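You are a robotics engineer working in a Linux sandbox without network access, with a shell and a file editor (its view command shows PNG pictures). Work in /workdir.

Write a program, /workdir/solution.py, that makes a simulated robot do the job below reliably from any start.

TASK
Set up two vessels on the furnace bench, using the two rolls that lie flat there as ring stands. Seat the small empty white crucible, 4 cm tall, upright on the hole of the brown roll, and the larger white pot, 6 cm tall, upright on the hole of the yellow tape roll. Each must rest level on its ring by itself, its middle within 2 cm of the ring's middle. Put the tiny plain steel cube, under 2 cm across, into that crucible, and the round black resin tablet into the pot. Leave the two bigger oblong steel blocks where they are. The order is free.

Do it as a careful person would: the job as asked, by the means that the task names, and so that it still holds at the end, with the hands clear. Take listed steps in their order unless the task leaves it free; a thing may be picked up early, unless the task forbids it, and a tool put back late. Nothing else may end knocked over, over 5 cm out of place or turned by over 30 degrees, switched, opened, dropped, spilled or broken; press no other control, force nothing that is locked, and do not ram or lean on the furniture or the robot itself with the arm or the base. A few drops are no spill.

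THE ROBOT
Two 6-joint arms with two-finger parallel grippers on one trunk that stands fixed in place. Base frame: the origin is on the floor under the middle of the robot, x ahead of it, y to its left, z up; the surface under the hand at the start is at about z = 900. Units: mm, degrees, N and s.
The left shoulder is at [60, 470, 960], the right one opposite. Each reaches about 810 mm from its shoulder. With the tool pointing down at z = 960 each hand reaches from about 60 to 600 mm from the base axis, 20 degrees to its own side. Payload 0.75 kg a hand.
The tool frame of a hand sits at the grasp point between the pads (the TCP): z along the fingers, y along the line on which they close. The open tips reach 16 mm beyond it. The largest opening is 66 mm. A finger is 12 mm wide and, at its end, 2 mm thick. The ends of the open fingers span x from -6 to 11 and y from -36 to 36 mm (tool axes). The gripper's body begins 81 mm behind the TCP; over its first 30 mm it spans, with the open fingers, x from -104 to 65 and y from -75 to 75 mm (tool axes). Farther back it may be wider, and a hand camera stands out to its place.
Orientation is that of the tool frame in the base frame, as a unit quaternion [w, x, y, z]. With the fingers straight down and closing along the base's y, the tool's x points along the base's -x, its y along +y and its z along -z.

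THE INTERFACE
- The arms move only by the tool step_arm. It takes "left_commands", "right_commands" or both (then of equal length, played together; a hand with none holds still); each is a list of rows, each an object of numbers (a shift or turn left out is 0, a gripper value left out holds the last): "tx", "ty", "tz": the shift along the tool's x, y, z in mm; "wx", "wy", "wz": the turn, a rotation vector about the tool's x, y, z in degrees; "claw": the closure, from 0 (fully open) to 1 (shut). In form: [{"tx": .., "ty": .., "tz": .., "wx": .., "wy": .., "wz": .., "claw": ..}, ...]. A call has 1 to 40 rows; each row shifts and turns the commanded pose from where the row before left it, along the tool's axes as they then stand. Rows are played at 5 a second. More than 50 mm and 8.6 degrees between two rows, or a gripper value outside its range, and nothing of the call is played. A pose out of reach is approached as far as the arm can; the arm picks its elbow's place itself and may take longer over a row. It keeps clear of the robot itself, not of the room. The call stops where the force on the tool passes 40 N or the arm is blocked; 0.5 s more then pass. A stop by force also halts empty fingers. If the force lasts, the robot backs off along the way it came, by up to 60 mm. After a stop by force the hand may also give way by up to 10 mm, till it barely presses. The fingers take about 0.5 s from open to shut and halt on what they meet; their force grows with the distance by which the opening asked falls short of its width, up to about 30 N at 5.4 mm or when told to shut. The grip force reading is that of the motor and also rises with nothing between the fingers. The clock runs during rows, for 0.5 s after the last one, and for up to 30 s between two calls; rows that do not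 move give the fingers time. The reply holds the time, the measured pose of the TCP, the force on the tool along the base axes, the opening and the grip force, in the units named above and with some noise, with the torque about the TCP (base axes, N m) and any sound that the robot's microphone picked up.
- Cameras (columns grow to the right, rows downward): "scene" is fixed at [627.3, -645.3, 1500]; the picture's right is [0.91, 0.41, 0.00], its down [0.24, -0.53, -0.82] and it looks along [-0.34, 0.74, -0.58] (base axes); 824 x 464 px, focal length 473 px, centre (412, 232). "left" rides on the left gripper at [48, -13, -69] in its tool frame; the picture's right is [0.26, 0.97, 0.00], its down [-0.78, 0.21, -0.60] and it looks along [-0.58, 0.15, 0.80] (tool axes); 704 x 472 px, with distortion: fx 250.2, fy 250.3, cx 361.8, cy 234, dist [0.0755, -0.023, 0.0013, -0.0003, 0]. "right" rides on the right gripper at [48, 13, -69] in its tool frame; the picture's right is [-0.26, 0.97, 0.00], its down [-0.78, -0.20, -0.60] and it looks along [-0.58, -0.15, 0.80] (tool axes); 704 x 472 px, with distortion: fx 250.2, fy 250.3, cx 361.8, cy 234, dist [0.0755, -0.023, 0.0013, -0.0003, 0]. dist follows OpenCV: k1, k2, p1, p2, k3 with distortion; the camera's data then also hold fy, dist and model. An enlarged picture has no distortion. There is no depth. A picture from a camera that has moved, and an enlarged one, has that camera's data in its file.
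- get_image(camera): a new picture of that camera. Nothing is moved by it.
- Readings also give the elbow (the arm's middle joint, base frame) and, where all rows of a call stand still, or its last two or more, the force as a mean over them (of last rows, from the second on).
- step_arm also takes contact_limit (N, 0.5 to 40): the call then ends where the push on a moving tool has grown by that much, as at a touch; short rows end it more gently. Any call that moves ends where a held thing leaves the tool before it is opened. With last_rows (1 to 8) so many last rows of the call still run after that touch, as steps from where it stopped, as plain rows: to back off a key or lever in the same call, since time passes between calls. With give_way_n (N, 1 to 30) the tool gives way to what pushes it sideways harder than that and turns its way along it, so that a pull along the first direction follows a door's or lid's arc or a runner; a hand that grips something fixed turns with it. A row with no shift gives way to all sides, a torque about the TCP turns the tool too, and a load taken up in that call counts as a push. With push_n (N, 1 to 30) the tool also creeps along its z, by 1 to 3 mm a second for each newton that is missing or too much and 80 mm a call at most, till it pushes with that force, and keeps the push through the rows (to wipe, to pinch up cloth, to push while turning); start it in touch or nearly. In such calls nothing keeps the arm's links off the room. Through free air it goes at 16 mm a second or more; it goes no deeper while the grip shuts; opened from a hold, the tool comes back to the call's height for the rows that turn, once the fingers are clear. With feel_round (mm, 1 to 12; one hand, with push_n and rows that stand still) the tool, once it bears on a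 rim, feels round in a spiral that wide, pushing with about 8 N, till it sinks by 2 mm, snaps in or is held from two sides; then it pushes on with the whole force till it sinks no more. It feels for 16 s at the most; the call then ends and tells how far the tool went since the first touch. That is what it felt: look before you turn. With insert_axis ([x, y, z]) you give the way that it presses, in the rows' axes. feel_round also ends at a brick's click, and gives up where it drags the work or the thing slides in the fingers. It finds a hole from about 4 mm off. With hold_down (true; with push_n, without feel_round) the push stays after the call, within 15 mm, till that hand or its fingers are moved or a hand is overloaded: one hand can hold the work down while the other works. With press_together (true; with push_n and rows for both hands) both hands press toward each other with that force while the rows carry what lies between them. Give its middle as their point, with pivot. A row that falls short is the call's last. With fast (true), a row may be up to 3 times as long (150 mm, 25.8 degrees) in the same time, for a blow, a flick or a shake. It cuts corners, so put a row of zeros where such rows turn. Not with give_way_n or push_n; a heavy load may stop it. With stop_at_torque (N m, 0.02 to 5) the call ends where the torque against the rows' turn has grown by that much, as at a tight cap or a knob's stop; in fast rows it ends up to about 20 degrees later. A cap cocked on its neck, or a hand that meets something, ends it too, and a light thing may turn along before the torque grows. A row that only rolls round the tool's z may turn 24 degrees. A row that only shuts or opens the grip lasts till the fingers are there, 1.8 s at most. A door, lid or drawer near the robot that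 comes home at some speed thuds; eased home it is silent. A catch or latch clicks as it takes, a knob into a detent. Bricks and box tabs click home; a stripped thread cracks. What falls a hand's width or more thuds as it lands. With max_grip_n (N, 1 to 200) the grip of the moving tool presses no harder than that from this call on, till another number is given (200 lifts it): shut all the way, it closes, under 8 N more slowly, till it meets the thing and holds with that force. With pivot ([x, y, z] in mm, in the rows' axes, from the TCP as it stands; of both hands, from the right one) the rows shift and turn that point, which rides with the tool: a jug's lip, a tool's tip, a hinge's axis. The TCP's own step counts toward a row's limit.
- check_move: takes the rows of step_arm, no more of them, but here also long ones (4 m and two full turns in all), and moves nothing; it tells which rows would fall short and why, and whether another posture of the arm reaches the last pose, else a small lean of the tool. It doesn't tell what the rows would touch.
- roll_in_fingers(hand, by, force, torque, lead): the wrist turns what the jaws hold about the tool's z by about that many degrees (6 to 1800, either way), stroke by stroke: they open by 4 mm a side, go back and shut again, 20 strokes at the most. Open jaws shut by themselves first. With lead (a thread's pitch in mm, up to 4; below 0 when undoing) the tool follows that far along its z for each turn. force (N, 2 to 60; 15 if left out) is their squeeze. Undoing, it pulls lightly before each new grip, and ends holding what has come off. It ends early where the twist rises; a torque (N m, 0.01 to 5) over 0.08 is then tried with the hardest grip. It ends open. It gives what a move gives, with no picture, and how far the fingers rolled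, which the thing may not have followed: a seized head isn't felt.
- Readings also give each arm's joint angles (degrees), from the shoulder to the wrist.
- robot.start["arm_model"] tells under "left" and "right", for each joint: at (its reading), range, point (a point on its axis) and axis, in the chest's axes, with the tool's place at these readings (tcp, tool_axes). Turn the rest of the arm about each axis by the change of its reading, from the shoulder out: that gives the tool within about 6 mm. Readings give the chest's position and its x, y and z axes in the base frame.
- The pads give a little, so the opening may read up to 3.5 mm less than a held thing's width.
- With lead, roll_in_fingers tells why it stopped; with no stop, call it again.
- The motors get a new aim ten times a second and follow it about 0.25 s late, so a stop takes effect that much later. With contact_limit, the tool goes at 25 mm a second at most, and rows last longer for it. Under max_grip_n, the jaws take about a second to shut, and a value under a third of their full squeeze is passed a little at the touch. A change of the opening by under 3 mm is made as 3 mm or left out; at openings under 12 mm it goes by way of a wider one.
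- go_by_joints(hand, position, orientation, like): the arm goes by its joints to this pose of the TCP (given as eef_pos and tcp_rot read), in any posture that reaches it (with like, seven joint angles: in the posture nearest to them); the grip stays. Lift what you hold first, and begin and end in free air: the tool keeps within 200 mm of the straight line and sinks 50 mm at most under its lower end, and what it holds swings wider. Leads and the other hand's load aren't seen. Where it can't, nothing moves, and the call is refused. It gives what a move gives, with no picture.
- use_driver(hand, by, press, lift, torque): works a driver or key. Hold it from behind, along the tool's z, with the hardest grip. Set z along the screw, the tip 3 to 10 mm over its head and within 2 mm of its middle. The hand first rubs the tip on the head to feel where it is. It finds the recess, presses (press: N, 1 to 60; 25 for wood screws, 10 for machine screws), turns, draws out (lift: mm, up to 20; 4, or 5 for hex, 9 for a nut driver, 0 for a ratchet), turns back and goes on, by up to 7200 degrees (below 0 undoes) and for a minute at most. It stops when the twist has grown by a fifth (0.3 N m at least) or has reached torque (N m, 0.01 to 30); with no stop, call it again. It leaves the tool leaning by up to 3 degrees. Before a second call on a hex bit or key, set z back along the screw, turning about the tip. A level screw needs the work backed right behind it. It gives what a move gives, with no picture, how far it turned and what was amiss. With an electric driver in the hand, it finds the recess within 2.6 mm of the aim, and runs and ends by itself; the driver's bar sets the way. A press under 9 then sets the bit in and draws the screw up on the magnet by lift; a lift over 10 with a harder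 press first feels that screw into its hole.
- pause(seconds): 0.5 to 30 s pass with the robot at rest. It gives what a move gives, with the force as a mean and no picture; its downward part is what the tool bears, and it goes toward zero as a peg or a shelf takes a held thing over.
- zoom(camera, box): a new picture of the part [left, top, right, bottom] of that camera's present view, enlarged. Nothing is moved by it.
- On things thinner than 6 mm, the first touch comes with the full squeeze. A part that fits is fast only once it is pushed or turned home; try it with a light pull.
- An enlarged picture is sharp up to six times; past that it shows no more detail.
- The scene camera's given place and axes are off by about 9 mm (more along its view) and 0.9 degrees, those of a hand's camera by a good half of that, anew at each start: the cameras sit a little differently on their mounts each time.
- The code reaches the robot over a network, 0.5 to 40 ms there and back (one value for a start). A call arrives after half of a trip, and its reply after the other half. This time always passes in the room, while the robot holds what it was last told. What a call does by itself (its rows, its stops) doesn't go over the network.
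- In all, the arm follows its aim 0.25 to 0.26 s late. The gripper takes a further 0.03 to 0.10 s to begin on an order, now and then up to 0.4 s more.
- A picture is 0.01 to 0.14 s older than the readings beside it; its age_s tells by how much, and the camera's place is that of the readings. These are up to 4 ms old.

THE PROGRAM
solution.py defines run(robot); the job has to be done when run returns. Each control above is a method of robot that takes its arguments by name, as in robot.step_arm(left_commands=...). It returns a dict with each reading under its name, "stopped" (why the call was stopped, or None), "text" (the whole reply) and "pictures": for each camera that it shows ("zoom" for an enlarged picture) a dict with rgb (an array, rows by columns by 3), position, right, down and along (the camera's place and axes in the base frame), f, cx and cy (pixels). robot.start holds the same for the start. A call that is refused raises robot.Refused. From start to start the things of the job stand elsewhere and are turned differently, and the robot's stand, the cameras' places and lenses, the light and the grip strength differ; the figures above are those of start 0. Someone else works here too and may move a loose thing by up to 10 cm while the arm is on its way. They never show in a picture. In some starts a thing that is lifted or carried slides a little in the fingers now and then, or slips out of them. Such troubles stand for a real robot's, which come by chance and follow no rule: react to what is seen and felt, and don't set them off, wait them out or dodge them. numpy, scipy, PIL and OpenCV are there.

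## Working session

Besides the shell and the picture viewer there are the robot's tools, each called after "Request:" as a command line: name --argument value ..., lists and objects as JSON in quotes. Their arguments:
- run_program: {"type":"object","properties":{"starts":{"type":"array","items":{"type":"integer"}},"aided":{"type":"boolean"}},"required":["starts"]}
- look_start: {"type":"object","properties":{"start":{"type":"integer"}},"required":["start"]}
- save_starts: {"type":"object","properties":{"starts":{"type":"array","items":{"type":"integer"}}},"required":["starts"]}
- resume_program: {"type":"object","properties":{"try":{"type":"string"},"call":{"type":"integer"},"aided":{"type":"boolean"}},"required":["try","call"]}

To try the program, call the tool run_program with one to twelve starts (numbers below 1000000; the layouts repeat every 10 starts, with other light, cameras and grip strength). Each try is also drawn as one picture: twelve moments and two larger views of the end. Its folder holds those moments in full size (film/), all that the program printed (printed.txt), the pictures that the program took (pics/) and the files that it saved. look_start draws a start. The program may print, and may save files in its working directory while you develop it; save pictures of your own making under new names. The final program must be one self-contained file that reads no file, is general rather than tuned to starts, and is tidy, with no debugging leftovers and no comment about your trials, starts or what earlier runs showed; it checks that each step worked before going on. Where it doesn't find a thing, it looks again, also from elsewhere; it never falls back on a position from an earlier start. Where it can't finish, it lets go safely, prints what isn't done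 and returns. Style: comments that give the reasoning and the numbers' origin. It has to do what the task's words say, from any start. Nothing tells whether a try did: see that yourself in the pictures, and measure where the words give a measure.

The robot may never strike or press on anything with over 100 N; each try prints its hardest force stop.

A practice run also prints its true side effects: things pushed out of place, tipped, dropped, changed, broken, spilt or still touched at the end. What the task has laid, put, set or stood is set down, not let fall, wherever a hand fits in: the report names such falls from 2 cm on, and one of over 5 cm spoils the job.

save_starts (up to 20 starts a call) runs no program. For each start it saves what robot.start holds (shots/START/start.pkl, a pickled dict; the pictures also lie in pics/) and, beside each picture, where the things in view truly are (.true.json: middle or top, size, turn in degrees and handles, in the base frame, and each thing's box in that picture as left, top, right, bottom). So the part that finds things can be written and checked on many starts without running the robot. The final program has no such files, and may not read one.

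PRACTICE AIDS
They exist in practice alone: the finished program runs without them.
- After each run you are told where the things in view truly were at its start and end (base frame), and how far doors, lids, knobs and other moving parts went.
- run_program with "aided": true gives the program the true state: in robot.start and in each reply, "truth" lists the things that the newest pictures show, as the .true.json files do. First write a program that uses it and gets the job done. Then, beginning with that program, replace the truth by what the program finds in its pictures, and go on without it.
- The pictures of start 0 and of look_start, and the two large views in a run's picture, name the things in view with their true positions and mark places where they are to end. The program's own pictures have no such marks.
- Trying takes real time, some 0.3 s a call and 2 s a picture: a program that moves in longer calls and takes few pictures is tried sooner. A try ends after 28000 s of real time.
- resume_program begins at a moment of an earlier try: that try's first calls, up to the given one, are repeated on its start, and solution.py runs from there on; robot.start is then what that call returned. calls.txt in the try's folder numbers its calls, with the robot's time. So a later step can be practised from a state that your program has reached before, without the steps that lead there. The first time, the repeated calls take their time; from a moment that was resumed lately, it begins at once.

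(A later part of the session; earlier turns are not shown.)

```bash
cd /workdir; cat src/5_job.py
```

```text
# ---------------------------------------------------------------------------------------------
# Ways to take a thing and places to leave it.
# ---------------------------------------------------------------------------------------------

# For each thing: how far below its top the fingertips go, and the best tilt of the tool.
# The vessels are held above their centres of mass. The pot's rim is only 2 mm narrower than the
# open hand, so it is taken aslant and lower down. The contents are held near their tops, so that
# they reach down into the vessels, which the fingers can enter by about 10 mm only.
GRIPS = {"cube": ((6, 8), 0), "tablet": ((6,), 0), "crucible": ((10,), 20), "pot": ((28, 34), 40)}
PINCH_DEPTH = 10  # where the open hand has no room, a vessel is pinched by its wall, this far down
AZIMUTHS, TILTS = np.arange(0, 360, 15), np.arange(-60, 71, 5)
SKEWS = np.array([0, -12, 12, -24, 24])  # a box that is met askew turns between the fingers
GRIP_FORCE = 15   # N; some fifteen times the weight of a filled vessel
STANDOFF = 45     # the hand stops and looks this far from a thing

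Transfer = collections.namedtuple("Transfer", "cost thing goal arm grip skew width opening")
IMPOSSIBLE = Transfer(np.inf, *[None] * 7)


def above(poses, height):
    """Raised, and from 10 mm on drawn back: at full stretch the arm needs no more reach up there."""
    return shift(height * UP - 0.4 * max(height - 10, 0) * poses[..., :3, 2] * [1, 1, 0]) @ poses


def grips(thing):
    """Kinds of grip: a tool pose in the thing's frame, the turns about the thing's axis by which
    it may be varied, the width between the fingers, and a cost."""
    depths, best_tilt = GRIPS[thing.name]
    shape = thing.shape
    for tilt in TILTS:
        tool = heading(0, tilt) @ shift(-TIP)
        for rank, depth in enumerate(depths):
            # Slanting fingers reach a little past the widest place, so that their pads lie on it.
            T = shift([4 * np.sin(np.radians(tilt)), 0, thing.height - depth]) @ tool
            cost = 0.2 * abs(tilt - best_tilt) + 4 * rank
            if isinstance(shape, Box):
                for quarter in range(4):
                    width = 2 * shape.half[1 - quarter % 2]
                    yield about("z", 90 * quarter) @ T, SKEWS, width, cost
            else:
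                width = 2 * np.interp(thing.height - depth, shape.heights, shape.radii)
                yield T, AZIMUTHS, width, cost
        if shape.wall and abs(tilt) <= 40:
            # A slanting finger crosses the wall on a chord; its middle is put on the radius.
            ahead = 0.6 * PINCH_DEPTH * np.tan(np.radians(tilt))
            for side in (-1, 1):
                at = [ahead, side * (shape.radii[-1] - shape.wall), thing.height - PINCH_DEPTH]
                yield shift(at) @ tool, AZIMUTHS, shape.wall + 1, 40 + 0.3 * abs(tilt)


class Stand:
    """A goal: the thing stands upright on a free spot, or at a height over a partner's foot."""

    over, within = staticmethod(above), 2.0

    def __init__(self, world, partner=None, height=0, spot=None):
        self.world, self.partner, self.height, self.spot = world, partner, height, spot

    def __str__(self):
        return f"the {self.partner.name}" if self.partner else "a free spot"

    def point(self):
        return place(self.world.pose(self.partner)) + self.height * UP if self.partner else self.spot

    def opening(self, width):
        return min(width + 16, MAX_OPENING)

    def ends(self, thing, helds, width):
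        """For each way to hold the thing: tool poses for letting go, and their own costs."""
        T = inv(helds)[:, None]
        return shift(self.point()) @ about("z", AZIMUTHS - azimuth_of(T)) @ T, 0


class Fill(Stand):
    """A goal: the thing is let go as deep in a vessel as the fingers can reach."""

    over, within = staticmethod(raised), 1.2

    def __init__(self, world, vessel):
        super().__init__(world, vessel)

    def opening(self, width):
        return width + 2.5

    def ends(self, thing, helds, width):
        # The part of the fingers that is 8 mm behind their tips is kept on the vessel's axis.
        tilts, heights = np.arange(-20, 41, 10), self.partner.height + np.arange(-14, 12, 0.5)
        poses = shift(np.outer(heights, UP)) @ (heading(0, tilts) @ shift(8 * UP - TIP))[:, None]
        skin = np.concatenate(apply(np.array(finger_frames(self.opening(width))), TIP_SKIN))
        fits = self.partner.shape.distance(apply(poses, skin)).min(-1) > 2.5
        poses = about("z", AZIMUTHS)[:, None] @ poses[np.arange(len(tilts)), fits.argmax(1)]
        poses = poses.reshape(1, -1, 4, 4)
        things = poses @ helds[:, None]
        fall = apply(things, thing.shape.middle[None])[..., 0, 2] - thing.height / 2 - FLOOR
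        return shift(self.point()) @ poses, 8 * fall + 0.3 * lean(things)


def end_costs(world, arm, thing, helds, width, goal):
    """For each way to hold a thing, the costs of the tool poses for letting it go at a goal."""
    poses, own = goal.ends(thing, helds, width)
    flat = poses.reshape(-1, 4, 4)
    planner = Planner(world, arm, goal.opening(width), thing, partner=goal.partner)
    cost = planner.cost(flat, backed(flat, 20), backed(flat, STANDOFF))
    cost += Planner(world, arm, width, thing).cost(goal.over(flat, 35)) / 4
    return own + cost.reshape(poses.shape[:2])


def plan(world, thing, goal):
    """The cheapest way for one hand to take a thing to a goal."""
    kinds, best = list(grips(thing)), IMPOSSIBLE
    for arm, width in itertools.product(world.arms.values(), {kind[2] for kind in kinds}):
        tools, skews, _, own = map(np.array, zip(*(kind for kind in kinds if kind[2] == width)))
        poses = (world.pose(thing) @ about("z", skews) @ tools[:, None]).reshape(-1, 4, 4)
        own = own[:, None] + np.abs(skews) * isinstance(thing.shape, Box)
        # A grip that has come to nothing twice gives way to others.
        tries = sum((norm(difference(poses, T)) < 20).reshape(own.shape) for T in arm.tried)
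        own += 40 * np.maximum(tries - 1, 0)
        lift = Planner(world, arm, width, thing).cost(above(poses, 25)) / 4
        stages = [backed(poses, distance) for distance in (0, 8, 16, 28, STANDOFF)]
        # The fingers come 12 mm clear of the thing on each side; where it is tight, 6 mm.
        for opening in {min(width + spare, MAX_OPENING) for spare in (24, 12)}:
            costs = lift + Planner(world, arm, opening, partner=thing).cost(*stages)
            costs = own + costs.reshape(own.shape)
            usable = np.flatnonzero(costs.min(1) < best.cost)
            if len(usable):
                totals = costs[usable].min(1) + end_costs(
                    world, arm, thing, inv(tools[usable]), width, goal).min(1)
                k = usable[totals.argmin()]
                if totals.min() < best.cost:
                    best = Transfer(totals.min(), thing, goal, arm, tools[k],
                                    skews[k, costs[k].argmin()], width, opening)
    return best


def plan_from(world, moved, point, thing, goal):
    """The same, supposing that something stood upright at another point."""
    base = moved.base
    moved.base = nudge(shift(point), -world.state[moved.slot])
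    transfer = plan(world, thing, goal)
    moved.base = base
    return transfer


def free_spots(world, thing):
    """Goals on the open bench, well back from its edge, beginning where both arms reach best."""
    spots, free = world.ground(thing, thing.shape.radius + 20)
    spots = spots[free & (GROUND[:, 0] > 55)]
    goals = []
    while len(spots) and len(goals) < 8:
        spot = spots[np.max([norm(spots - arm.shoulder) for arm in world.arms.values()], 0).argmin()]
        goals.append(Stand(world, spot=spot))
        spots = spots[norm(spots - spot) > 55]
    return goals


def seat(world, vessel, roll):
    return Stand(world, roll, roll.height - SINKS.get((vessel.name, roll.name), 0))


def next_transfer(world, thing, goal, vessel, detours):
    """The first move toward a goal: the direct one, or one that brings the vessel to a better
    place first. Of the detours, the given ones compete with the direct move; a free spot is
    taken only if nothing else will do."""
    best = plan(world, thing, goal)
    for detour in detours + free_spots(world, vessel):
        if best.arm and not detour.partner:
            break
        then = plan_from(world, vessel, detour.point(), thing, goal).cost + 25
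        if then < best.cost:
            first = plan(world, vessel, detour)
            best = first._replace(cost=then) if first.arm else best
    return best


# ---------------------------------------------------------------------------------------------
# The job.
# ---------------------------------------------------------------------------------------------

PAIRS = (("cube", "crucible", "brown roll"), ("tablet", "pot", "yellow roll"))
CENTRED, LEVEL = 8.0, 4.0  # mm and degrees; a vessel that sits worse is seated again
PRESS = 9.0  # mm beyond the touch; the soft joints make some 5 N of that
DRAW = 3.0   # mm toward the shoulder meanwhile, since the wrist gives outward under the press
SLID = np.array([5, 0.5, 5, 2, 12, 2])  # how a thing may have moved between the pads


class Job(Driver):

    def __init__(self, robot):
        super().__init__(robot)
        self.pairs = [[self.things[name] for name in names] for names in PAIRS]
        self.eyes = []                      # the places from which it has searched
        self.moves = collections.Counter()  # how often a thing was brought to another

    # Finding things.

    def survey(self):
        """Find the furniture, then the things, beginning with the pictures that are there."""
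        views = [View(camera, self.robot.start["pictures"][camera])
                 for camera in ("scene", "left", "right")]
        for _ in range(3):
            if self.world.find_furniture(views[0]):
                break
            for arm in self.arms.values():  # the hands may be in the way; behind them is free air
                self.go(arm, shift([-40, 0, 0]) @ self.world.tool(arm), BRISK)
            views = [self.picture(view.camera) for view in views]
        else:
            raise Mishap("the bench is not to be seen")
        self.study(views[0])
        front = place(self.world.pose(self.world.furniture))[0]
        for y in (-330, 0, 330):
            self.study(self.picture("scene", np.array([front + 150, y, BENCH_Z]), 170))
        for view in views[1:]:
            self.study(view)

    def look_at(self, point):
        """Look at a point with a hand's camera: steeply, past all else, and from a new place."""
        azimuth, tilt, distance = grid(AZIMUTHS, np.arange(-45, 46, 15), [85, 150]).T
        poses = shift(point) @ heading(azimuth, tilt) @ shift(np.outer(-distance, UP))
        options = []
        for arm in self.arms.values():
            planner, eyes = Planner(self.world, arm, arm.opening), place(poses @ arm.mount)
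            slant = np.degrees(np.arccos((eyes - point)[:, 2] / norm(eyes - point)))
            cost = planner.cost(poses) + slant + distance / 3 + 60 * planner.in_between(point, eyes)
            for earlier in self.eyes[-6:]:
                cost += np.maximum(80 - norm(eyes - earlier), 0) / 2
            options.append((cost.min(), arm, poses[cost.argmin()]))
        cost, arm, T = min(options, key=lambda option: option[0])
        if np.isfinite(cost):
            self.eyes.append(place(T @ arm.mount))
            self.take_over(arm)
            self.visit(arm, T)
            self.study(self.picture(arm.name))

    def hunt(self, thing, looks=12, enough=0.0):
        """Look for a missing thing, till the odds of the best place left are no more than `enough`."""
        if thing.missing and thing.last_seen is not None:
            self.study(self.picture("scene", thing.last_seen, 150))
        for _ in range(2):
            if thing.missing and thing.vessel and not thing.vessel.missing:
                self.look_at(place(self.world.pose(thing.vessel)) + 22 * UP)
        for _ in range(looks):
            if not thing.missing:
                break
            point, odds = self.world.likeliest(thing)
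            if odds <= enough:
                break
            self.look_at(point + 10 * UP)
        return not thing.missing

    def watch(self, arm, thing=None):
        """Look with the hand's camera: its load must be there, and so must the given thing."""
        self.check_load(arm)
        view, here = self.picture(arm.name), place(self.world.tool(arm))
        shown = self.study(view, here)
        if arm.load and arm.load.doubted:
            self.world.loosen(arm.load.slot, SLID)
            self.world.absorb(view)
        if thing and thing not in shown:
            self.study(self.picture("scene", here, 150))
            if thing.missing:
                raise Mishap(f"the {thing.name} is not where it was")
        return view

    # Losing things.

    def lose(self, thing, point):
        """Forget where a thing is. It may have fallen over, or into its vessel if that is near."""
        thing.base, thing.holder, thing.last_seen = None, None, point
        thing.searched, thing.votes = 0, 0
        if len(thing.rests) == 1:
            thing.rests += turned(on_its_side(thing.shape), 15, 360)
        for content, vessel, _ in self.pairs:
            if thing is vessel and content.inside:
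                self.lose(content, point)
            elif thing is content:
                # A slip is noticed up to 60 mm of the way late.
                near = vessel.base is None or norm((place(self.world.pose(vessel)) - point)[:2]) < 70
                content.vessel = vessel if near else None

    def check_load(self, arm):
        thing = arm.load
        if thing and arm.opening < 0.6 * arm.gripped:
            self.lose(thing, place(self.world.pose(thing)))
            arm.load = None
            raise Mishap(f"the {thing.name} has slipped out of the fingers")

    def back_off(self, arm):
        """After a mishap, take the hand away from what it is close to, by the roomiest way."""
        planner, T = self.planner(arm), self.world.tool(arm)
        if planner.room(T[None])[0] < TRAVEL_ROOM:
            ways = [line(T, end, 5) for end in (backed(T, STANDOFF), above(T, 30))]
            self.follow(arm, max(ways, key=lambda way: planner.room(way).mean()))

    # Handling things.

    def visit(self, arm, T):
        """Travel to a pose that the job can also do without."""
        try:
            self.travel(arm, T)
        except Mishap as mishap:
            self.recover(arm, mishap)

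    def park(self, arm):
        T = shift([220, arm.shoulder[1], BENCH_Z + 220]) @ heading(0, 0)
        if self.miss(arm, T) > 30:
            self.visit(arm, T)

    def take_over(self, arm):
        """Get all arms but the given one out of the way."""
        for other in self.arms.values():
            if other is not arm:
                self.park(other)

    def close_in(self, arm, aim, within, thing):
        """Go to a pose that depends on what is seen, until a picture shows the tool there."""
        for _ in range(3):
            before = aim()
            self.go(arm, before, GENTLE, within)
            self.watch(arm, thing)
            if norm(place(aim()) - place(before)) > 10:
                raise Mishap("a thing has moved")
            if self.miss(arm, aim()) < 1.2 * within:
                break

    def pick(self, transfer):
        """Take a thing and lift it."""
        arm, thing, world = transfer.arm, transfer.thing, self.world

        def aim(distance=0):
            return backed(world.pose(thing) @ about("z", transfer.skew) @ transfer.grip, distance)

        arm.tried.append(aim())
        self.take_over(arm)
        self.open_to(arm, transfer.opening)
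        planned, solids = aim(STANDOFF), thing.solids
        self.travel(arm, planned)
        view = self.watch(arm, thing)
        if len(thing.variants) > 1:  # only from near by can a cube's three sides be told apart
            world.find(view, thing, place(world.pose(thing)), 10)
        if thing.solids is not solids or norm(difference(aim(STANDOFF), planned)) > 12:
            raise Mishap(f"from near by, the {thing.name} lies otherwise than was thought")
        self.close_in(arm, lambda: aim(25), 2.0, thing)
        if self.planner(arm, thing).room(np.array([aim(12), aim()])).min() < -2:
            raise Mishap(f"something is in the way to the {thing.name}")
        self.close_in(arm, aim, 1.5, thing)
        # The fingers centre the thing and turn it square; along their pads it stays where it is.
        held = inv(transfer.grip)
        held[[0, 2], 3] += place(inv(world.tool(arm)) @ aim())[[0, 2]]
        self.open_to(arm, 0, max_grip_n=GRIP_FORCE)
        if not max(transfer.width - 5, 0.7) < arm.opening < transfer.width + 4:  # the pads give
            closed = arm.opening
            self.open_to(arm, transfer.opening)
            raise Mishap(f"the fingers closed to {closed:.0f} mm, not on the {thing.name}")
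        world.put(thing, held, IN_HAND, arm)
        arm.load, arm.gripped, thing.handled = thing, arm.opening, True
        self.go(arm, above(world.tool(arm), 25), GENTLE)
        self.watch(arm)

    def deliver(self, arm, width, goal):
        """Bring an arm's load to a goal, let it go there and draw back."""
        thing, world = arm.load, self.world

        def aim(height=0):
            return goal.over(goal.ends(thing, self.held(arm)[None], width)[0][0, k], height)

        costs = end_costs(world, arm, thing, self.held(arm)[None], width, goal)[0]
        if not np.isfinite(costs.min()):
            raise Mishap(f"this hand cannot bring the {thing.name} to {goal}")
        k = costs.argmin()
        # The way ends with the load 18 mm above the partner's top.
        lowest = apply(aim() @ self.held(arm), thing.shape.rings)[..., 2].min()
        top = place(world.pose(goal.partner))[2] + goal.partner.height if goal.partner else lowest
        rise = 18 + max(top - lowest, 0)
        planned = aim(rise)
        self.travel(arm, planned)
        self.watch(arm, goal.partner)
        if norm(difference(aim(rise), planned)) > 12:
            raise Mishap("a thing has moved")
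        self.close_in(arm, lambda: aim(rise - 10), 2.0, goal.partner)
        self.close_in(arm, lambda: aim(6), goal.within, goal.partner)
        if isinstance(goal, Fill):
            self.go(arm, aim(), GENTLE / 2)
            self.check_load(arm)
            self.let_go(arm, arm.opening + 3.5)
            self.lose(thing, goal.point())
            # Shut fingers come out without dragging the vessel along; they also prove it empty.
            self.open_to(arm, 0.5 * width)
        else:
            self.press_home(arm, aim())
            T = shift(goal.point()) @ about("z", azimuth_of(world.pose(thing)))
            self.let_go(arm, goal.opening(width))
            world.put(thing, T, [3, 3, 2, 4, 4, 0])
        self.go(arm, backed(world.tool(arm), STANDOFF), GENTLE)
        if goal.partner:  # a touch may have shifted it
            world.loosen(goal.partner.slot, [2, 2, 0, 0, 0, 0])
        self.watch(arm)

    def press_home(self, arm, T):
        """Set a load down firmly where the tool is at T.

        A crucible that is let go 1 mm above its seat pivots on one side of the hole and ends
        3 degrees askew. Pressed down, it draws the roll under its middle instead.
        """
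        outward = (place(T) - arm.shoulder) * [1, 1, 0]
        pressed = shift(-PRESS * UP - DRAW * outward / norm(outward)) @ T
        way = [line(A, B, GENTLE / 2) for A, B in ((self.world.tool(arm), T), (T, pressed))]
        self.follow(arm, np.concatenate(way), touching=True)
        self.check_load(arm)
        if place(self.world.tool(arm))[2] < place(pressed)[2] + 1.5:
            raise Mishap(f"nothing bears the {arm.load.name}")
        self.relax(arm)

    def let_go(self, arm, opening):
        self.open_to(arm, opening)
        arm.load = None

    def carry_out(self, transfer):
        """Make a transfer. What cannot be brought to its goal is set down on a free spot."""
        arm, thing, goal = transfer.arm, transfer.thing, transfer.goal
        print(f"{arm.name} hand: the {thing.name} to {goal}")
        origin = Stand(self.world, spot=place(self.world.pose(thing)))
        try:
            self.pick(transfer)
        except Mishap as mishap:
            self.recover(arm, mishap)
        for goal in 3 * [goal] + [origin] + free_spots(self.world, thing):
            if arm.load and not (goal.partner and goal.partner.missing):
                try:
                    self.deliver(arm, transfer.width, goal)
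                except Mishap as mishap:
                    self.recover(arm, mishap)
        self.set_down(arm)

    def set_down(self, arm):
        """The last resort for a load: lower it onto whatever is below, and let go there."""
        if arm.load:
            thing, T = arm.load, self.world.tool(arm)
            way = line(T, raised(T, BENCH_Z - place(T)[2]), 2)
            clear = np.cumprod(self.planner(arm).room(way) > -3, dtype=bool)
            with contextlib.suppress(Mishap):  # a stop on the way down is a touch
                self.follow(arm, np.concatenate([[T], way[clear]]), touching=True)
            point = place(self.world.pose(thing))
            self.let_go(arm, arm.opening + 16)
            self.lose(thing, point)
            with contextlib.suppress(Mishap):
                self.back_off(arm)

    def recover(self, arm, mishap):
        print(mishap)
        for step in (self.watch, self.back_off):
            try:
                step(arm)
            except Mishap as further:
                print(further)

    # The whole.

    def seated(self, vessel, roll):
        if vessel.missing or roll.missing:
            return False
        T = self.world.pose(vessel)
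        offset = place(T) - seat(self.world, vessel, roll).point()
        # Each new try has its own risks, so a little less is asked after the first.
        level = LEVEL + np.clip(self.moves[vessel, roll] - 1, 0, 2)
        return norm(offset[:2]) < CENTRED and abs(offset[2]) < 6 and lean(T) < level

    def next_step(self, content, vessel, roll):
        """The thing to move next for one vessel, its goal, and the detours worth weighing.

        A vessel is best filled on the bench, where a touch does no harm, and seated last.
        """
        if not (self.hunt(vessel) and self.hunt(roll)):
            return None
        goals = [] if self.seated(vessel, roll) else [seat(self.world, vessel, roll)]
        # What has most likely gone into its vessel, though no picture tells yet, is not sought long.
        looks = 2 if content.vessel and content.votes == 0 else 12
        if lean(self.world.pose(vessel)) < 10 and self.hunt(content, looks) and not content.inside:
            return content, Fill(self.world, vessel), goals
        return (vessel, goals[0], []) if goals else None

    def work_on(self, content, vessel, roll):
        doubts = 0
        for _ in range(10):
            for thing in self.things.values():  # what could be in the way must be known
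                if not any(thing in pair for pair in self.pairs):
                    self.hunt(thing, looks=2, enough=0.5)
            step = self.next_step(content, vessel, roll)
            if not step or doubts == 2:
                break
            thing, goal, detours = step
            if thing.missing or goal.partner.missing:
                continue
            transfer = next_transfer(self.world, thing, goal, vessel, detours)
            if transfer.arm:
                self.moves[transfer.thing, transfer.goal.partner] += 1
                self.carry_out(transfer)
            else:
                print(f"no way is seen to bring the {thing.name} to {goal}; looking closer")
                doubts += 1
                for point in (place(self.world.pose(thing)), goal.point()):
                    self.look_at(point + 20 * UP)

    def inspect(self):
        """With the hands clear, look at both vessels again. Returns what is not done."""
        for _, vessel, _ in self.pairs:
            self.take_over(None)
            if vessel.base is not None:
                # The views past the fingers are too flat to show a lean well; this one counts more.
                self.world.loosen(vessel.slot, [1, 1, 1, 2, 2, 0])
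                point = place(self.world.pose(vessel)) + vessel.height / 2 * UP
                if vessel not in self.study(self.picture("scene", point, 90)):
                    self.look_at(point)
        self.take_over(None)
        return self.undone()

    def undone(self):
        return ([f"the {content.name} was not seen in the {vessel.name}"
                 for content, vessel, _ in self.pairs if not content.inside]
                + [f"the {vessel.name} does not sit level on the {roll.name}"
                   for _, vessel, roll in self.pairs if not self.seated(vessel, roll)])

    def work(self):
        self.survey()
        for _ in range(3):
            for pair in self.pairs:
                self.safely(self.work_on, *pair)
            if not self.inspect():
                break

    def safely(self, part, *arguments):
        """Do a part of the job; whatever ends it early, the hands are left empty."""
        try:
            part(*arguments)
        except Exception as error:
            print(f"broken off: {error}")
            for arm in self.arms.values():
                self.set_down(arm)


def run(robot):
    job = Job(robot)
    job.safely(job.work)
    undone = job.undone()
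    print("Not done: " + "; ".join(undone) if undone else "Both vessels are seated and filled.")
```

```bash
cd /workdir; ls runs | tail; cat dev/x_slip.py; cat dev/hook.py; ls runs/017_start32 | head -30
```

```text
015_start27
015_start28
016_start20
016_start23
016_start25
016_start27
017_start30
017_start31
017_start32
017_start34


# experiment: drop each thing once while it is carried
import time as _t
_rng=np.random.default_rng(int(_t.time()*1000)%2**31); _dropped=collections.Counter(); _play=Driver.play; _travel=Driver.travel; _armed=[None]
def _trav(self,arm,goal):
    _armed[0]=None
    if arm.load and not _dropped[arm.load.name] and _rng.random()<0.8: _armed[0]=arm.load
    try: _travel(self,arm,goal)
    finally: _armed[0]=None
def _pl(self,arm,rows,**o):
    if _armed[0] is None or _armed[0] is not arm.load or len(rows)<5: return _play(self,arm,rows,**o)
    i=int(_rng.integers(1,len(rows)-1)); _dropped[arm.load.name]+=1; _armed[0]=None
    claw=float(np.clip(1-(arm.opening+9)/66,0,1)); rows=rows[:i]+[dict(r,claw=claw) for r in rows[i:i+2]]+[{},{}]
    for r in rows[:i+2]:
        S=shift([r.get('tx',0),r.get('ty',0),r.get('tz',0)])@turn([r.get('wx',0),r.get('wy',0),r.get('wz',0)])
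        arm.command=arm.inverse(arm.forward(arm.command)@S)
    _play(self,arm,rows[:40]); _play(self,arm,[{'claw':1.0},{},{},{}])
    print('DROP',arm.load.name,place(self.world.pose(arm.load)).round())
    raise Mishap('injected')
Driver.play,Driver.travel=_pl,_trav


# ================= development hook =================
import pickle as _pickle, time as _time, traceback as _tb, sys as _sys
_sys.path.insert(0,'/workdir/dev')
import util as _U
_run=run
class _Spy:
    def __init__(s,robot): s._r=robot; s.start=robot.start; s.Refused=robot.Refused; s.log=[('start',{},robot.start)]; s.truth={}; s.note(robot.start)
    def note(s,r):
        for t in r.get('truth',[]) or []: s.truth[t['name']]=t
    def __getattr__(s,name):
        f=getattr(s._r,name)
        def g(**kw):
            r=f(**kw); s.note(r); c=dict(r)
            if c.get('pictures'): c['pictures']={k:dict(p,rgb=cv2.imencode('.png',p['rgb'],[cv2.IMWRITE_PNG_COMPRESSION,1])[1]) for k,p in c['pictures'].items()}
            s.log.append((name,kw,c)); return r
        return g
def run(robot):
    spy=_Spy(robot); F=open('trace.txt','w'); me=_sys.modules.get(__name__) or type('M',(),globals())
    M=type('M',(),{k:staticmethod(v) if callable(v) else v for k,v in globals().items() if k in('apply','place')})
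    tr=lambda *a:print(' '.join(' '.join(map(str,(len(spy.log)-1,)+a)).replace('[ ','[').replace(' ]',']').split(' ')).replace('   ',' ').replace('  ',' '),file=F,flush=True)
    study,follow,open_to,update=Driver.study,Driver.follow,Driver.open_to,World.update; last={}; snaps=[]
    def upd(s,view,bodies):
        o=update(s,view,bodies); last['o']=o; return o
    def st(s,view,near=None):
        if view is None: return []
        w=s.world; arm=w.arms.get(view.camera); T0=w.tool(arm) if arm else None
        pre=_U.snapshot(w); r=study(s,view,near); out=[]; snaps.append((len(spy.log)-1,view.camera,pre,_U.snapshot(w),[b.name for b in r]))
        for o in last['o']:
            if o.body is not w.furniture: out.append('%s %.2f/%d%s'%(o.body.name[:6],o.support,len(o),'?' if o.body.doubted else ''))
        tr('LOOK',view.camera,int(view.focal[0]),'; '.join(out),'| new',[b.name for b in r if b not in [o.body for o in last['o'] if confirmed(o)]],'| dtool',difference(w.tool(arm),T0).round(1) if arm else '')
        for t in spy.log[-1][2].get('truth',[]) or []:
            for n in _U.NAMES.get(t['name'],[]):
                b=w.things[n]
                if n in('cube','tablet','pot','crucible') and (b.holder or (b.base is not None and b in r and arm and norm(place(w.pose(b))-place(w.tool(arm)))<90)):
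                    tr('    true',n,t['centre'],'tilt',t['tilt'],'z',t['foot_top_z'],*(('est',apply(w.pose(b),(b.height/2*UP)[None])[0].round(1),'lean %.1f'%lean(w.pose(b))) if b.base is not None else ()))
        for n in('cube','tablet'):
            b=w.things[n]
            if b.base is None and b.vessel in r and (w.look_inside(view,b) or not b.votes): tr('    INSIDE',n,w.look_inside(view,b),'votes',b.votes)
        if arm and arm.load: tr('    held',difference(inv(w.tool(arm))@w.pose(arm.load),arm.load.base).round(1))
        if view.rgb is not None: _U.overlay(M,w,view,view.rgb,1).save('o%03d_%s.jpg'%(len(spy.log)-1,view.camera),quality=88)
        return r
    def fo(s,arm,poses,*a,**k):
        try: follow(s,arm,poses,*a,**k)
        finally:
            r=spy.log[-1][2]; T=poses[-1]
            tr('MOVE',arm.name,len(poses),'to',place(T).round(1),'az %.0f t %.0f'%(azimuth_of(T),180-lean(T)),'miss',difference(s.world.tool(arm),T).round(1),'q',arm.joints[2:].round(0),'F %.0f'%norm(np.array(r[arm.name+'_wrist_force'])),r['stopped'] or '')
    def op(s,arm,opening,**k):
        try: open_to(s,arm,opening,**k)
        finally: tr('CLAW',arm.name,round(float(opening),1),'->',arm.opening,spy.log[-1][2][arm.name+'_gripper_force'])
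    vi=View.__init__
    def v_(s,c,p): vi(s,c,p); s.rgb=p['rgb']
    View.__init__=v_; Driver.study,Driver.follow,Driver.open_to,World.update=st,fo,op,upd
    np.set_printoptions(suppress=True,linewidth=250); t0=_time.time(); c0=_time.process_time()
    import builtins; pr=builtins.print
    globals()['print']=lambda *a,**k:(pr(*[str(x)[:75] for x in a] if 'file' not in k else a,**k),None if 'file' in k else tr('##',*a),tr(_tb.format_exc()) if 'file' not in k and 'broken off' in str(a[0]) else None)
    try: _run(spy)
    except Exception: pr(_tb.format_exc()[-900:]); tr(_tb.format_exc())
    finally:
        View.__init__=vi; Driver.study,Driver.follow,Driver.open_to,World.update=study,follow,open_to,update
        _pickle.dump(spy.log,open('log.pkl','wb')); _pickle.dump(snaps,open('snaps.pkl','wb')); pr('calls',len(spy.log),'real %.0f cpu %.0f'%(_time.time()-t0,_time.process_time()-c0))
calls.txt
film
film.png
log.pkl
o000_scene.jpg
o001_scene.jpg
o002_scene.jpg
o003_left.jpg
o003_right.jpg
o003_scene.jpg
o006_left.jpg
o010_right.jpg
o011_scene.jpg
o012_right.jpg
o013_scene.jpg
o015_right.jpg
o018_right.jpg
o019_right.jpg
o022_right.jpg
o023_right.jpg
o026_right.jpg
o027_right.jpg
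o030_right.jpg
o031_right.jpg
o034_right.jpg
o036_right.jpg
o038_right.jpg
o041_right.jpg
o044_scene.jpg
o046_right.jpg
```

```bash
cd /workdir; grep -n "" runs/017_start32/trace.txt | sed -n '/^[0-9]*:.*141/,$p' | cut -c1-260 | head -120
```

```text
34:22 LOOK right 250 yellow 1.00/34; brown 0.87/236; crucib 0.79/141; block 0.79/29; second 0.52/42; cube 0.91/76 | new [] | dtool [-0.2 -0.1 -0. 0. -0.1 0.]
35:22  true cube [498.0, -340.0, 907.0] tilt 0 z [900.0, 914.0] est [496.4 -347.2 907.] lean 0.0
36:22 ## from near by, the cube lies otherwise than was thought
37:23 LOOK right 250 yellow 1.00/34; brown 0.86/236; crucib 0.82/141; block 0.83/29; second 0.56/43; cube 0.79/71 | new [] | dtool [-0. -0.1 -0. 0. -0. -0.]
38:23  true cube [498.0, -340.0, 907.0] tilt 0 z [900.0, 914.0] est [496.9 -348.5 909.1] lean 0.0
39:23 ## right hand: the cube to the crucible
40:24 CLAW right 38.0 -> 38.0 0.0
41:25 MOVE right 4 to [496.5 -360.4 971.7] az 89 t 15 miss [1.2 0.2 -0.3 -0.2 -0.2 -0.2] q [85. 15. 75. -83.] F 19 
42:26 LOOK right 250 yellow 0.90/97; brown 0.75/159; pot 0.39/46; crucib 0.83/109; second 0.67/18; stud 0.50/26; second 0.71/14; cube 0.53/78 | new [] | dtool [0.3 -0.3 0.4 -0. -0.1 -0.]
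43:26  true cube [498.0, -340.0, 907.0] tilt 0 z [900.0, 914.0] est [497.1 -348.5 909.] lean 0.1
44:26 ## from near by, the cube lies otherwise than was thought
45:27 LOOK right 250 yellow 0.89/97; brown 0.72/158; pot 0.46/46; crucib 0.81/109; second 0.41/17; stud 0.64/25; second 0.64/14; cube 0.59/80 | new [] | dtool [0. -0.1 0.1 0. -0. 0.]
46:27  true cube [498.0, -340.0, 907.0] tilt 0 z [900.0, 914.0] est [496.3 -351.1 909.] lean 0.0
47:27 ## right hand: the cube to the crucible
48:28 CLAW right 38.0 -> 38.0 0.0
49:29 MOVE right 15 to [484.4 -351. 971.6] az -0 t 15 miss [-0.7 -0.3 -0.4 -0.3 0.3 -0.] q [98. -6. 60. 22.] F 11 
50:30 LOOK right 250 brown 1.00/16; crucib 0.80/97; cube 0.27/77 | new ['cube'] | dtool [-0.4 0.8 -0.1 -0. 0.1 0.]
51:30  true cube [498.0, -340.0, 907.0] tilt 0 z [900.0, 914.0] est [496.5 -346.8 908.] lean 0.0
52:30 ## from near by, the cube lies otherwise than was thought
53:31 LOOK right 250 brown 1.00/17; crucib 0.80/91; cube 0.82/79 | new [] | dtool [-0. 0. 0.1 -0. 0. 0.]
54:31  true cube [498.0, -340.0, 907.0] tilt 0 z [900.0, 914.0] est [496.5 -346.7 908.] lean 0.0
55:31 ## right hand: the cube to the crucible
56:32 CLAW right 38.0 -> 38.0 0.1
57:33 MOVE right 16 to [496.5 -344.7 971.1] az -90 t 5 miss [0.3 0.2 0.6 0.5 0.2 0.2] q [78. -5. 82. 110.] F 19 
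58:34 LOOK right 250 cube 0.80/76 | new [] | dtool [-1.5 0.9 0.2 0. 0.1 0.1]
59:34  true cube [498.0, -340.0, 907.0] tilt 0 z [900.0, 914.0] est [496.8 -346.8 908.] lean 0.0
60:35 MOVE right 5 to [496.8 -346.6 951.1] az -92 t 5 miss [-0.4 -0.1 0.3 0.1 -0.3 -0.1] q [81. -5. 78. 113.] F 7 
61:36 LOOK right 250 cube 0.78/88 | new [] | dtool [-0.2 0. 0.4 -0.1 -0.1 0.]
62:36  true cube [498.0, -340.0, 907.0] tilt 0 z [900.0, 914.0] est [496.9 -346.8 908.] lean 0.0
63:37 MOVE right 6 to [496.8 -348.8 926.2] az -93 t 5 miss [0.7 -0. 0.2 0.1 0.1 -0.2] q [83. -5. 75. 113.] F 7 
64:38 LOOK right 250 cube 0.77/107 | new [] | dtool [0. 0.1 0. -0.1 0. -0.]
65:38  true cube [498.0, -340.0, 907.0] tilt 0 z [900.0, 914.0] est [496.9 -346.9 908.] lean 0.0
66:39 CLAW right 0.0 -> 15.2 12.4
67:40 MOVE right 6 to [497.4 -349.3 949.7] az -93 t 5 miss [-0. 1.1 -2.9 -0.1 0.2 0.2] q [81. -5. 78. 113.] F 9 
68:41 LOOK right 250 cube 0.83/90 | new [] | dtool [0. -0. 0. 0. -0. -0.]
69:41  true cube [498.0, -339.0, 929.0] tilt 0 z [922.0, 936.0] est [497.6 -346.7 929.6] lean 3.5
70:41  held [-0.7 0.5 -1. -0.3 -3.2 0.1]
71:43 ## DROP cube [471. -248. 962.]
72:43 MOVE right 28 to [532.5 -243.2 986.8] az 45 t 20 miss [-65. -8.2 0.1 0.8 0.9 -11.2] q [95. 4. 56. -7.] F 9 
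73:43 ## injected
74:43 ## the cube has slipped out of the fingers
75:44 LOOK scene 1646 yellow 1.00/17; crucib 1.00/33; block 0.86/37 | new [] | dtool 
76:44  INSIDE cube 0 votes 0
77:45 MOVE right 6 to [510.3 -243.5 1004.9] az -0 t 15 miss [-0.6 -0.2 -1. -0.2 0.2 -0.2] q [74. -8. 72. 33.] F 20 
78:46 LOOK right 250 brown 0.98/378; crucib 0.80/133 | new ['cube'] | dtool [-0.8 0.6 0.2 0.1 -0.1 0.]
79:46 ## right hand: the cube to the crucible
80:47 CLAW right 42.0 -> 42.0 0.0
81:48 MOVE right 2 to [475.2 -228.2 969.6] az -12 t 15 miss [0.1 -0.5 -1.1 -0. 0.5 0.] q [83. -12. 68. 52.] F 21 
82:49 LOOK right 250 brown 0.76/165; crucib 0.90/147; block 0.84/75; cube 0.81/81 | new [] | dtool [0.2 0.2 -0.6 0.2 -0. 0.1]
83:49  true crucible [532.0, -236.0, 920.0] tilt 0 z [900.0, 940.0] est [532.4 -243.2 920.8] lean 0.0
84:49  true cube [486.0, -224.0, 908.0] tilt 90 z [900.0, 916.0] est [486.8 -230.8 908.] lean 0.0
85:50 MOVE right 4 to [480.5 -229.4 950.3] az -13 t 15 miss [0. 0. 1.2 0.1 -0. 0.1] q [85. -13. 65. 53.] F 7 
86:51 LOOK right 250 brown 0.93/136; crucib 0.87/163; block 0.88/77; cube 0.85/91 | new [] | dtool [-0.1 -0.3 -0.3 0. -0.1 0.]
87:51  true crucible [532.0, -236.0, 920.0] tilt 0 z [900.0, 940.0] est [532.4 -243.1 920.8] lean 0.0
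88:51  true cube [486.0, -224.0, 908.0] tilt 90 z [900.0, 916.0] est [487. -230.9 907.9] lean 0.0
89:52 MOVE right 6 to [486.8 -230.8 926.1] az -13 t 15 miss [-0.4 -0.7 0.2 -0.3 -0. -0.3] q [86. -13. 62. 54.] F 6 
90:53 LOOK right 250 brown 1.00/70; crucib 0.77/196; block 0.94/79; cube 0.78/112 | new [] | dtool [0.2 -0.2 -0.3 0. 0.1 -0.]
91:53  true crucible [532.0, -236.0, 920.0] tilt 0 z [900.0, 940.0] est [532.4 -243.1 920.8] lean 0.0
92:53  true cube [486.0, -224.0, 908.0] tilt 90 z [900.0, 916.0] est [487.1 -230.9 907.9] lean 0.0
93:54 CLAW right 0.0 -> 17.2 12.7
94:55 MOVE right 6 to [486.2 -232.8 949.8] az -13 t 15 miss [-0.3 -0.1 -0.9 -0.2 0. 0.2] q [84. -13. 65. 53.] F 8 
95:56 LOOK right 250 brown 0.93/142; crucib 0.82/80; block 0.98/56; cube 0.79/72 | new [] | dtool [-0. 0.1 -0. 0.1 -0.1 0.]
96:56  true crucible [532.0, -236.0, 920.0] tilt 0 z [900.0, 940.0] est [532.5 -243.1 920.8] lean 0.0
97:56  true cube [484.0, -226.0, 932.0] tilt 90 z [924.0, 940.0] est [485.7 -232.7 930.7] lean 0.9
98:56  held [0.4 0.1 -0.4 0. -0.6 0.3]
99:57 MOVE right 14 to [532.5 -243. 985.4] az 45 t 20 miss [0.5 1. 1.3 -0.4 -0.1 -0.2] q [77. 7. 63. -22.] F 20 
100:58 LOOK right 250 brown 0.95/130; crucib 0.94/186; second 0.67/42; cube 0.85/73 | new [] | dtool [0.1 -0.8 0.2 -0.1 -0.2 0.]
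101:58  true crucible [532.0, -236.0, 920.0] tilt 0 z [900.0, 940.0] est [532.6 -243.2 920.8] lean 0.0
102:58  true cube [532.0, -235.0, 970.0] tilt 95 z [961.0, 978.0] est [533.8 -241.6 969.1] lean 5.3
103:58  held [0.6 -0. -0.8 0.3 -0.4 0.4]
104:59 MOVE right 3 to [532.6 -243.1 975.4] az 45 t 20 miss [1.4 0.5 0.3 0.1 -0.2 -0.2] q [78. 8. 61. -23.] F 7 
105:60 LOOK right 250 brown 0.90/114; crucib 0.96/190; second 0.86/22; cube 0.70/74 | new [] | dtool [-0.1 0.1 0.1 0. -0.1 -0.]
106:60  true crucible [532.0, -236.0, 920.0] tilt 0 z [900.0, 940.0] est [532.5 -243.3 920.8] lean 0.0
107:60  true cube [533.0, -235.0, 959.0] tilt 95 z [950.0, 967.0] est [534.6 -241.8 958.] lean 5.5
108:60  held [0.7 -0.1 -0.8 0.5 -0.3 0.4]
109:61 MOVE right 4 to [532.6 -243.3 956.3] az 45 t 20 miss [0.3 -0.6 1. 0.1 -0.4 -0.2] q [81. 8. 57. -24.] F 6 
110:62 MOVE right 1 to [532.6 -243.3 956.3] az 45 t 20 miss [-0.8 -0. -0.6 -0. 0.4 0.4] q [81. 9. 58. -24.] F 19 
111:63 LOOK right 250 brown 0.91/56; crucib 0.89/192; block 0.94/47; cube 0.91/34 | new [] | dtool [0.4 0.1 -0.4 0.1 0.2 -0.1]
112:63  true crucible [532.0, -236.0, 920.0] tilt 0 z [900.0, 940.0] est [532.5 -243.3 920.8] lean 0.0
113:63  true cube [531.0, -236.0, 939.0] tilt 94 z [930.0, 947.0] est [532.6 -242.4 937.8] lean 4.8
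114:63  held [0.7 -0.1 -1. 0.6 -0.3 0.8]
115:64 MOVE right 3 to [532.6 -243.2 950.3] az 45 t 20 miss [1. -1.3 -0.1 -0.3 -0.1 -0.2] q [82. 8. 57. -24.] F 13 
116:65 CLAW right 20.7 -> 20.2 0.1
117:66 CLAW right 9.0 -> 10.0 0.1
118:67 MOVE right 10 to [522.5 -255.3 992.8] az 45 t 20 miss [-1. 0.7 -0.4 0. 0.1 0.2] q [81. 8. 63. -24.] F 10 
119:68 LOOK right 250 brown 0.92/100; crucib 0.80/164; block 0.89/56; second 0.88/59 | new [] | dtool [0.2 0.4 -0.1 -0.1 0.2 0.]
120:68  INSIDE cube 1 votes 1
121:68 ## right hand: the crucible to the brown roll
122:69 CLAW right 66.0 -> 66.0 0.0
123:70 MOVE right 3 to [511.2 -265.7 982.5] az 45 t 35 miss [0.8 -0.7 2.9 -0.2 -0.6 -0.2] q [100. 22. 40. -38.] F 18 
124:71 LOOK right 250 yellow 1.00/23; brown 0.88/140; crucib 0.82/185; block 0.53/43; second 0.60/78 | new [] | dtool [0.7 -0.2 0.2 0. -0.2 0.1]
125:72 MOVE right 5 to [519.4 -257.8 966.1] az 45 t 35 miss [-0. -1.5 0.9 0.1 -0.3 -0.2] q [100. 23. 38. -39.] F 13 
126:73 LOOK right 250 brown 0.89/141; crucib 0.82/208; block 0.62/48; second 0.68/40 | new [] | dtool [-0. -0.1 -0.1 -0. -0.1 0.]
127:73  true crucible [532.0, -237.0, 920.0] tilt 0 z [900.0, 940.0] est [532.8 -244.6 920.8] lean 0.0
128:74 MOVE right 6 to [529.6 -247.7 945.6] az 45 t 35 miss [0.1 -0.7 -0.3 0.1 0.1 -0.4] q [98. 24. 35. -39.] F 15 
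129:75 LOOK right 250 brown 0.88/146; crucib 0.86/249; block 0.79/34 | new [] | dtool [0. -0.2 -0.1 0. -0.2 0.1]
130:75  true crucible [532.0, -237.0, 920.0] tilt 0 z [900.0, 940.0] est [532.7 -244.7 920.8] lean 0.0
131:76 CLAW right 0.0 -> 41.5 15.4
132:77 MOVE right 6 to [529. -249.3 971.] az 45 t 35 miss [-0.3 0.3 -1.8 -0.5 0.3 0.4] q [96. 22. 40. -37.] F 10 
133:78 LOOK right 250 yellow 1.00/20; brown 0.98/113; crucib 0.69/224; second 0.80/30 | new [] | dtool [-0.1 -0. 0.1 0.1 -0.1 -0.1]
134:78  true crucible [530.0, -239.0, 944.0] tilt 0 z [923.0, 964.0] est [530.2 -246.8 945.] lean 0.8
135:78  held [2. 0.2 -1.2 -0.2 0.7 0.2]
136:80 ## DROP crucible [536. -152. 959.]
137:80 MOVE right 8 to [536.3 -142.3 1002.3] az 30 t 36 miss [-2.7 -12. 0.7 0. 0.8 2.3] q [80. -2. 44. 4.] F 13 
138:80 ## injected
139:80 ## the crucible has slipped out of the fingers
140:81 LOOK scene 1774 yellow 1.00/9; brown 0.60/144; pot 0.92/119; tablet 0.33/12; block 0.84/116 | new [] | dtool 
141:82 MOVE right 24 to [501.4 -124.9 1008.6] az 165 t 30 miss [-2.4 2.4 -8.8 -0.5 1.7 0.5] q [ 58. -26. 77. -113.] F 27 
142:83 LOOK right 250 brown 0.86/346 | new ['crucible'] | dtool [0.4 0.8 -0.2 0.2 -0.1 0.]
143:83  INSIDE cube 1 votes 1
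144:83 ## right hand: the crucible to the brown roll
145:84 CLAW right 66.0 -> 66.0 0.1
146:85 MOVE right 24 to [516.1 -194. 1027.3] az 30 t 25 miss [-1.3 -0.1 1.8 0.2 0. 0.3] q [75. -1. 62. 3.] F 22 
147:86 LOOK right 250 yellow 1.00/105; brown 0.81/262; crucib 0.85/178 | new [] | dtool [-0.7 -0.3 -0.3 0.2 -0.1 0.1]
148:86  INSIDE cube 1 votes 2
149:87 MOVE right 5 to [523.6 -190. 1008.9] az 30 t 24 miss [0.4 -0.9 0.2 -0.2 -0.2 -0.4] q [75. -2. 60. 4.] F 18 
150:88 LOOK right 250 yellow 1.00/50; brown 0.78/256; crucib 0.87/206 | new [] | dtool [-0. 0.2 -0.3 0.1 -0. -0.1]
151:88  true crucible [533.0, -177.0, 960.0] tilt 0 z [940.0, 980.0] est [534.4 -184. 960.3] lean 0.6
152:88  INSIDE cube 1 votes 3
153:89 MOVE right 6 to [532.5 -185. 986.] az 30 t 24 miss [1. 0.3 0.9 -0.3 -0.1 -0.3] q [74. -2. 58. 4.] F 15 
```

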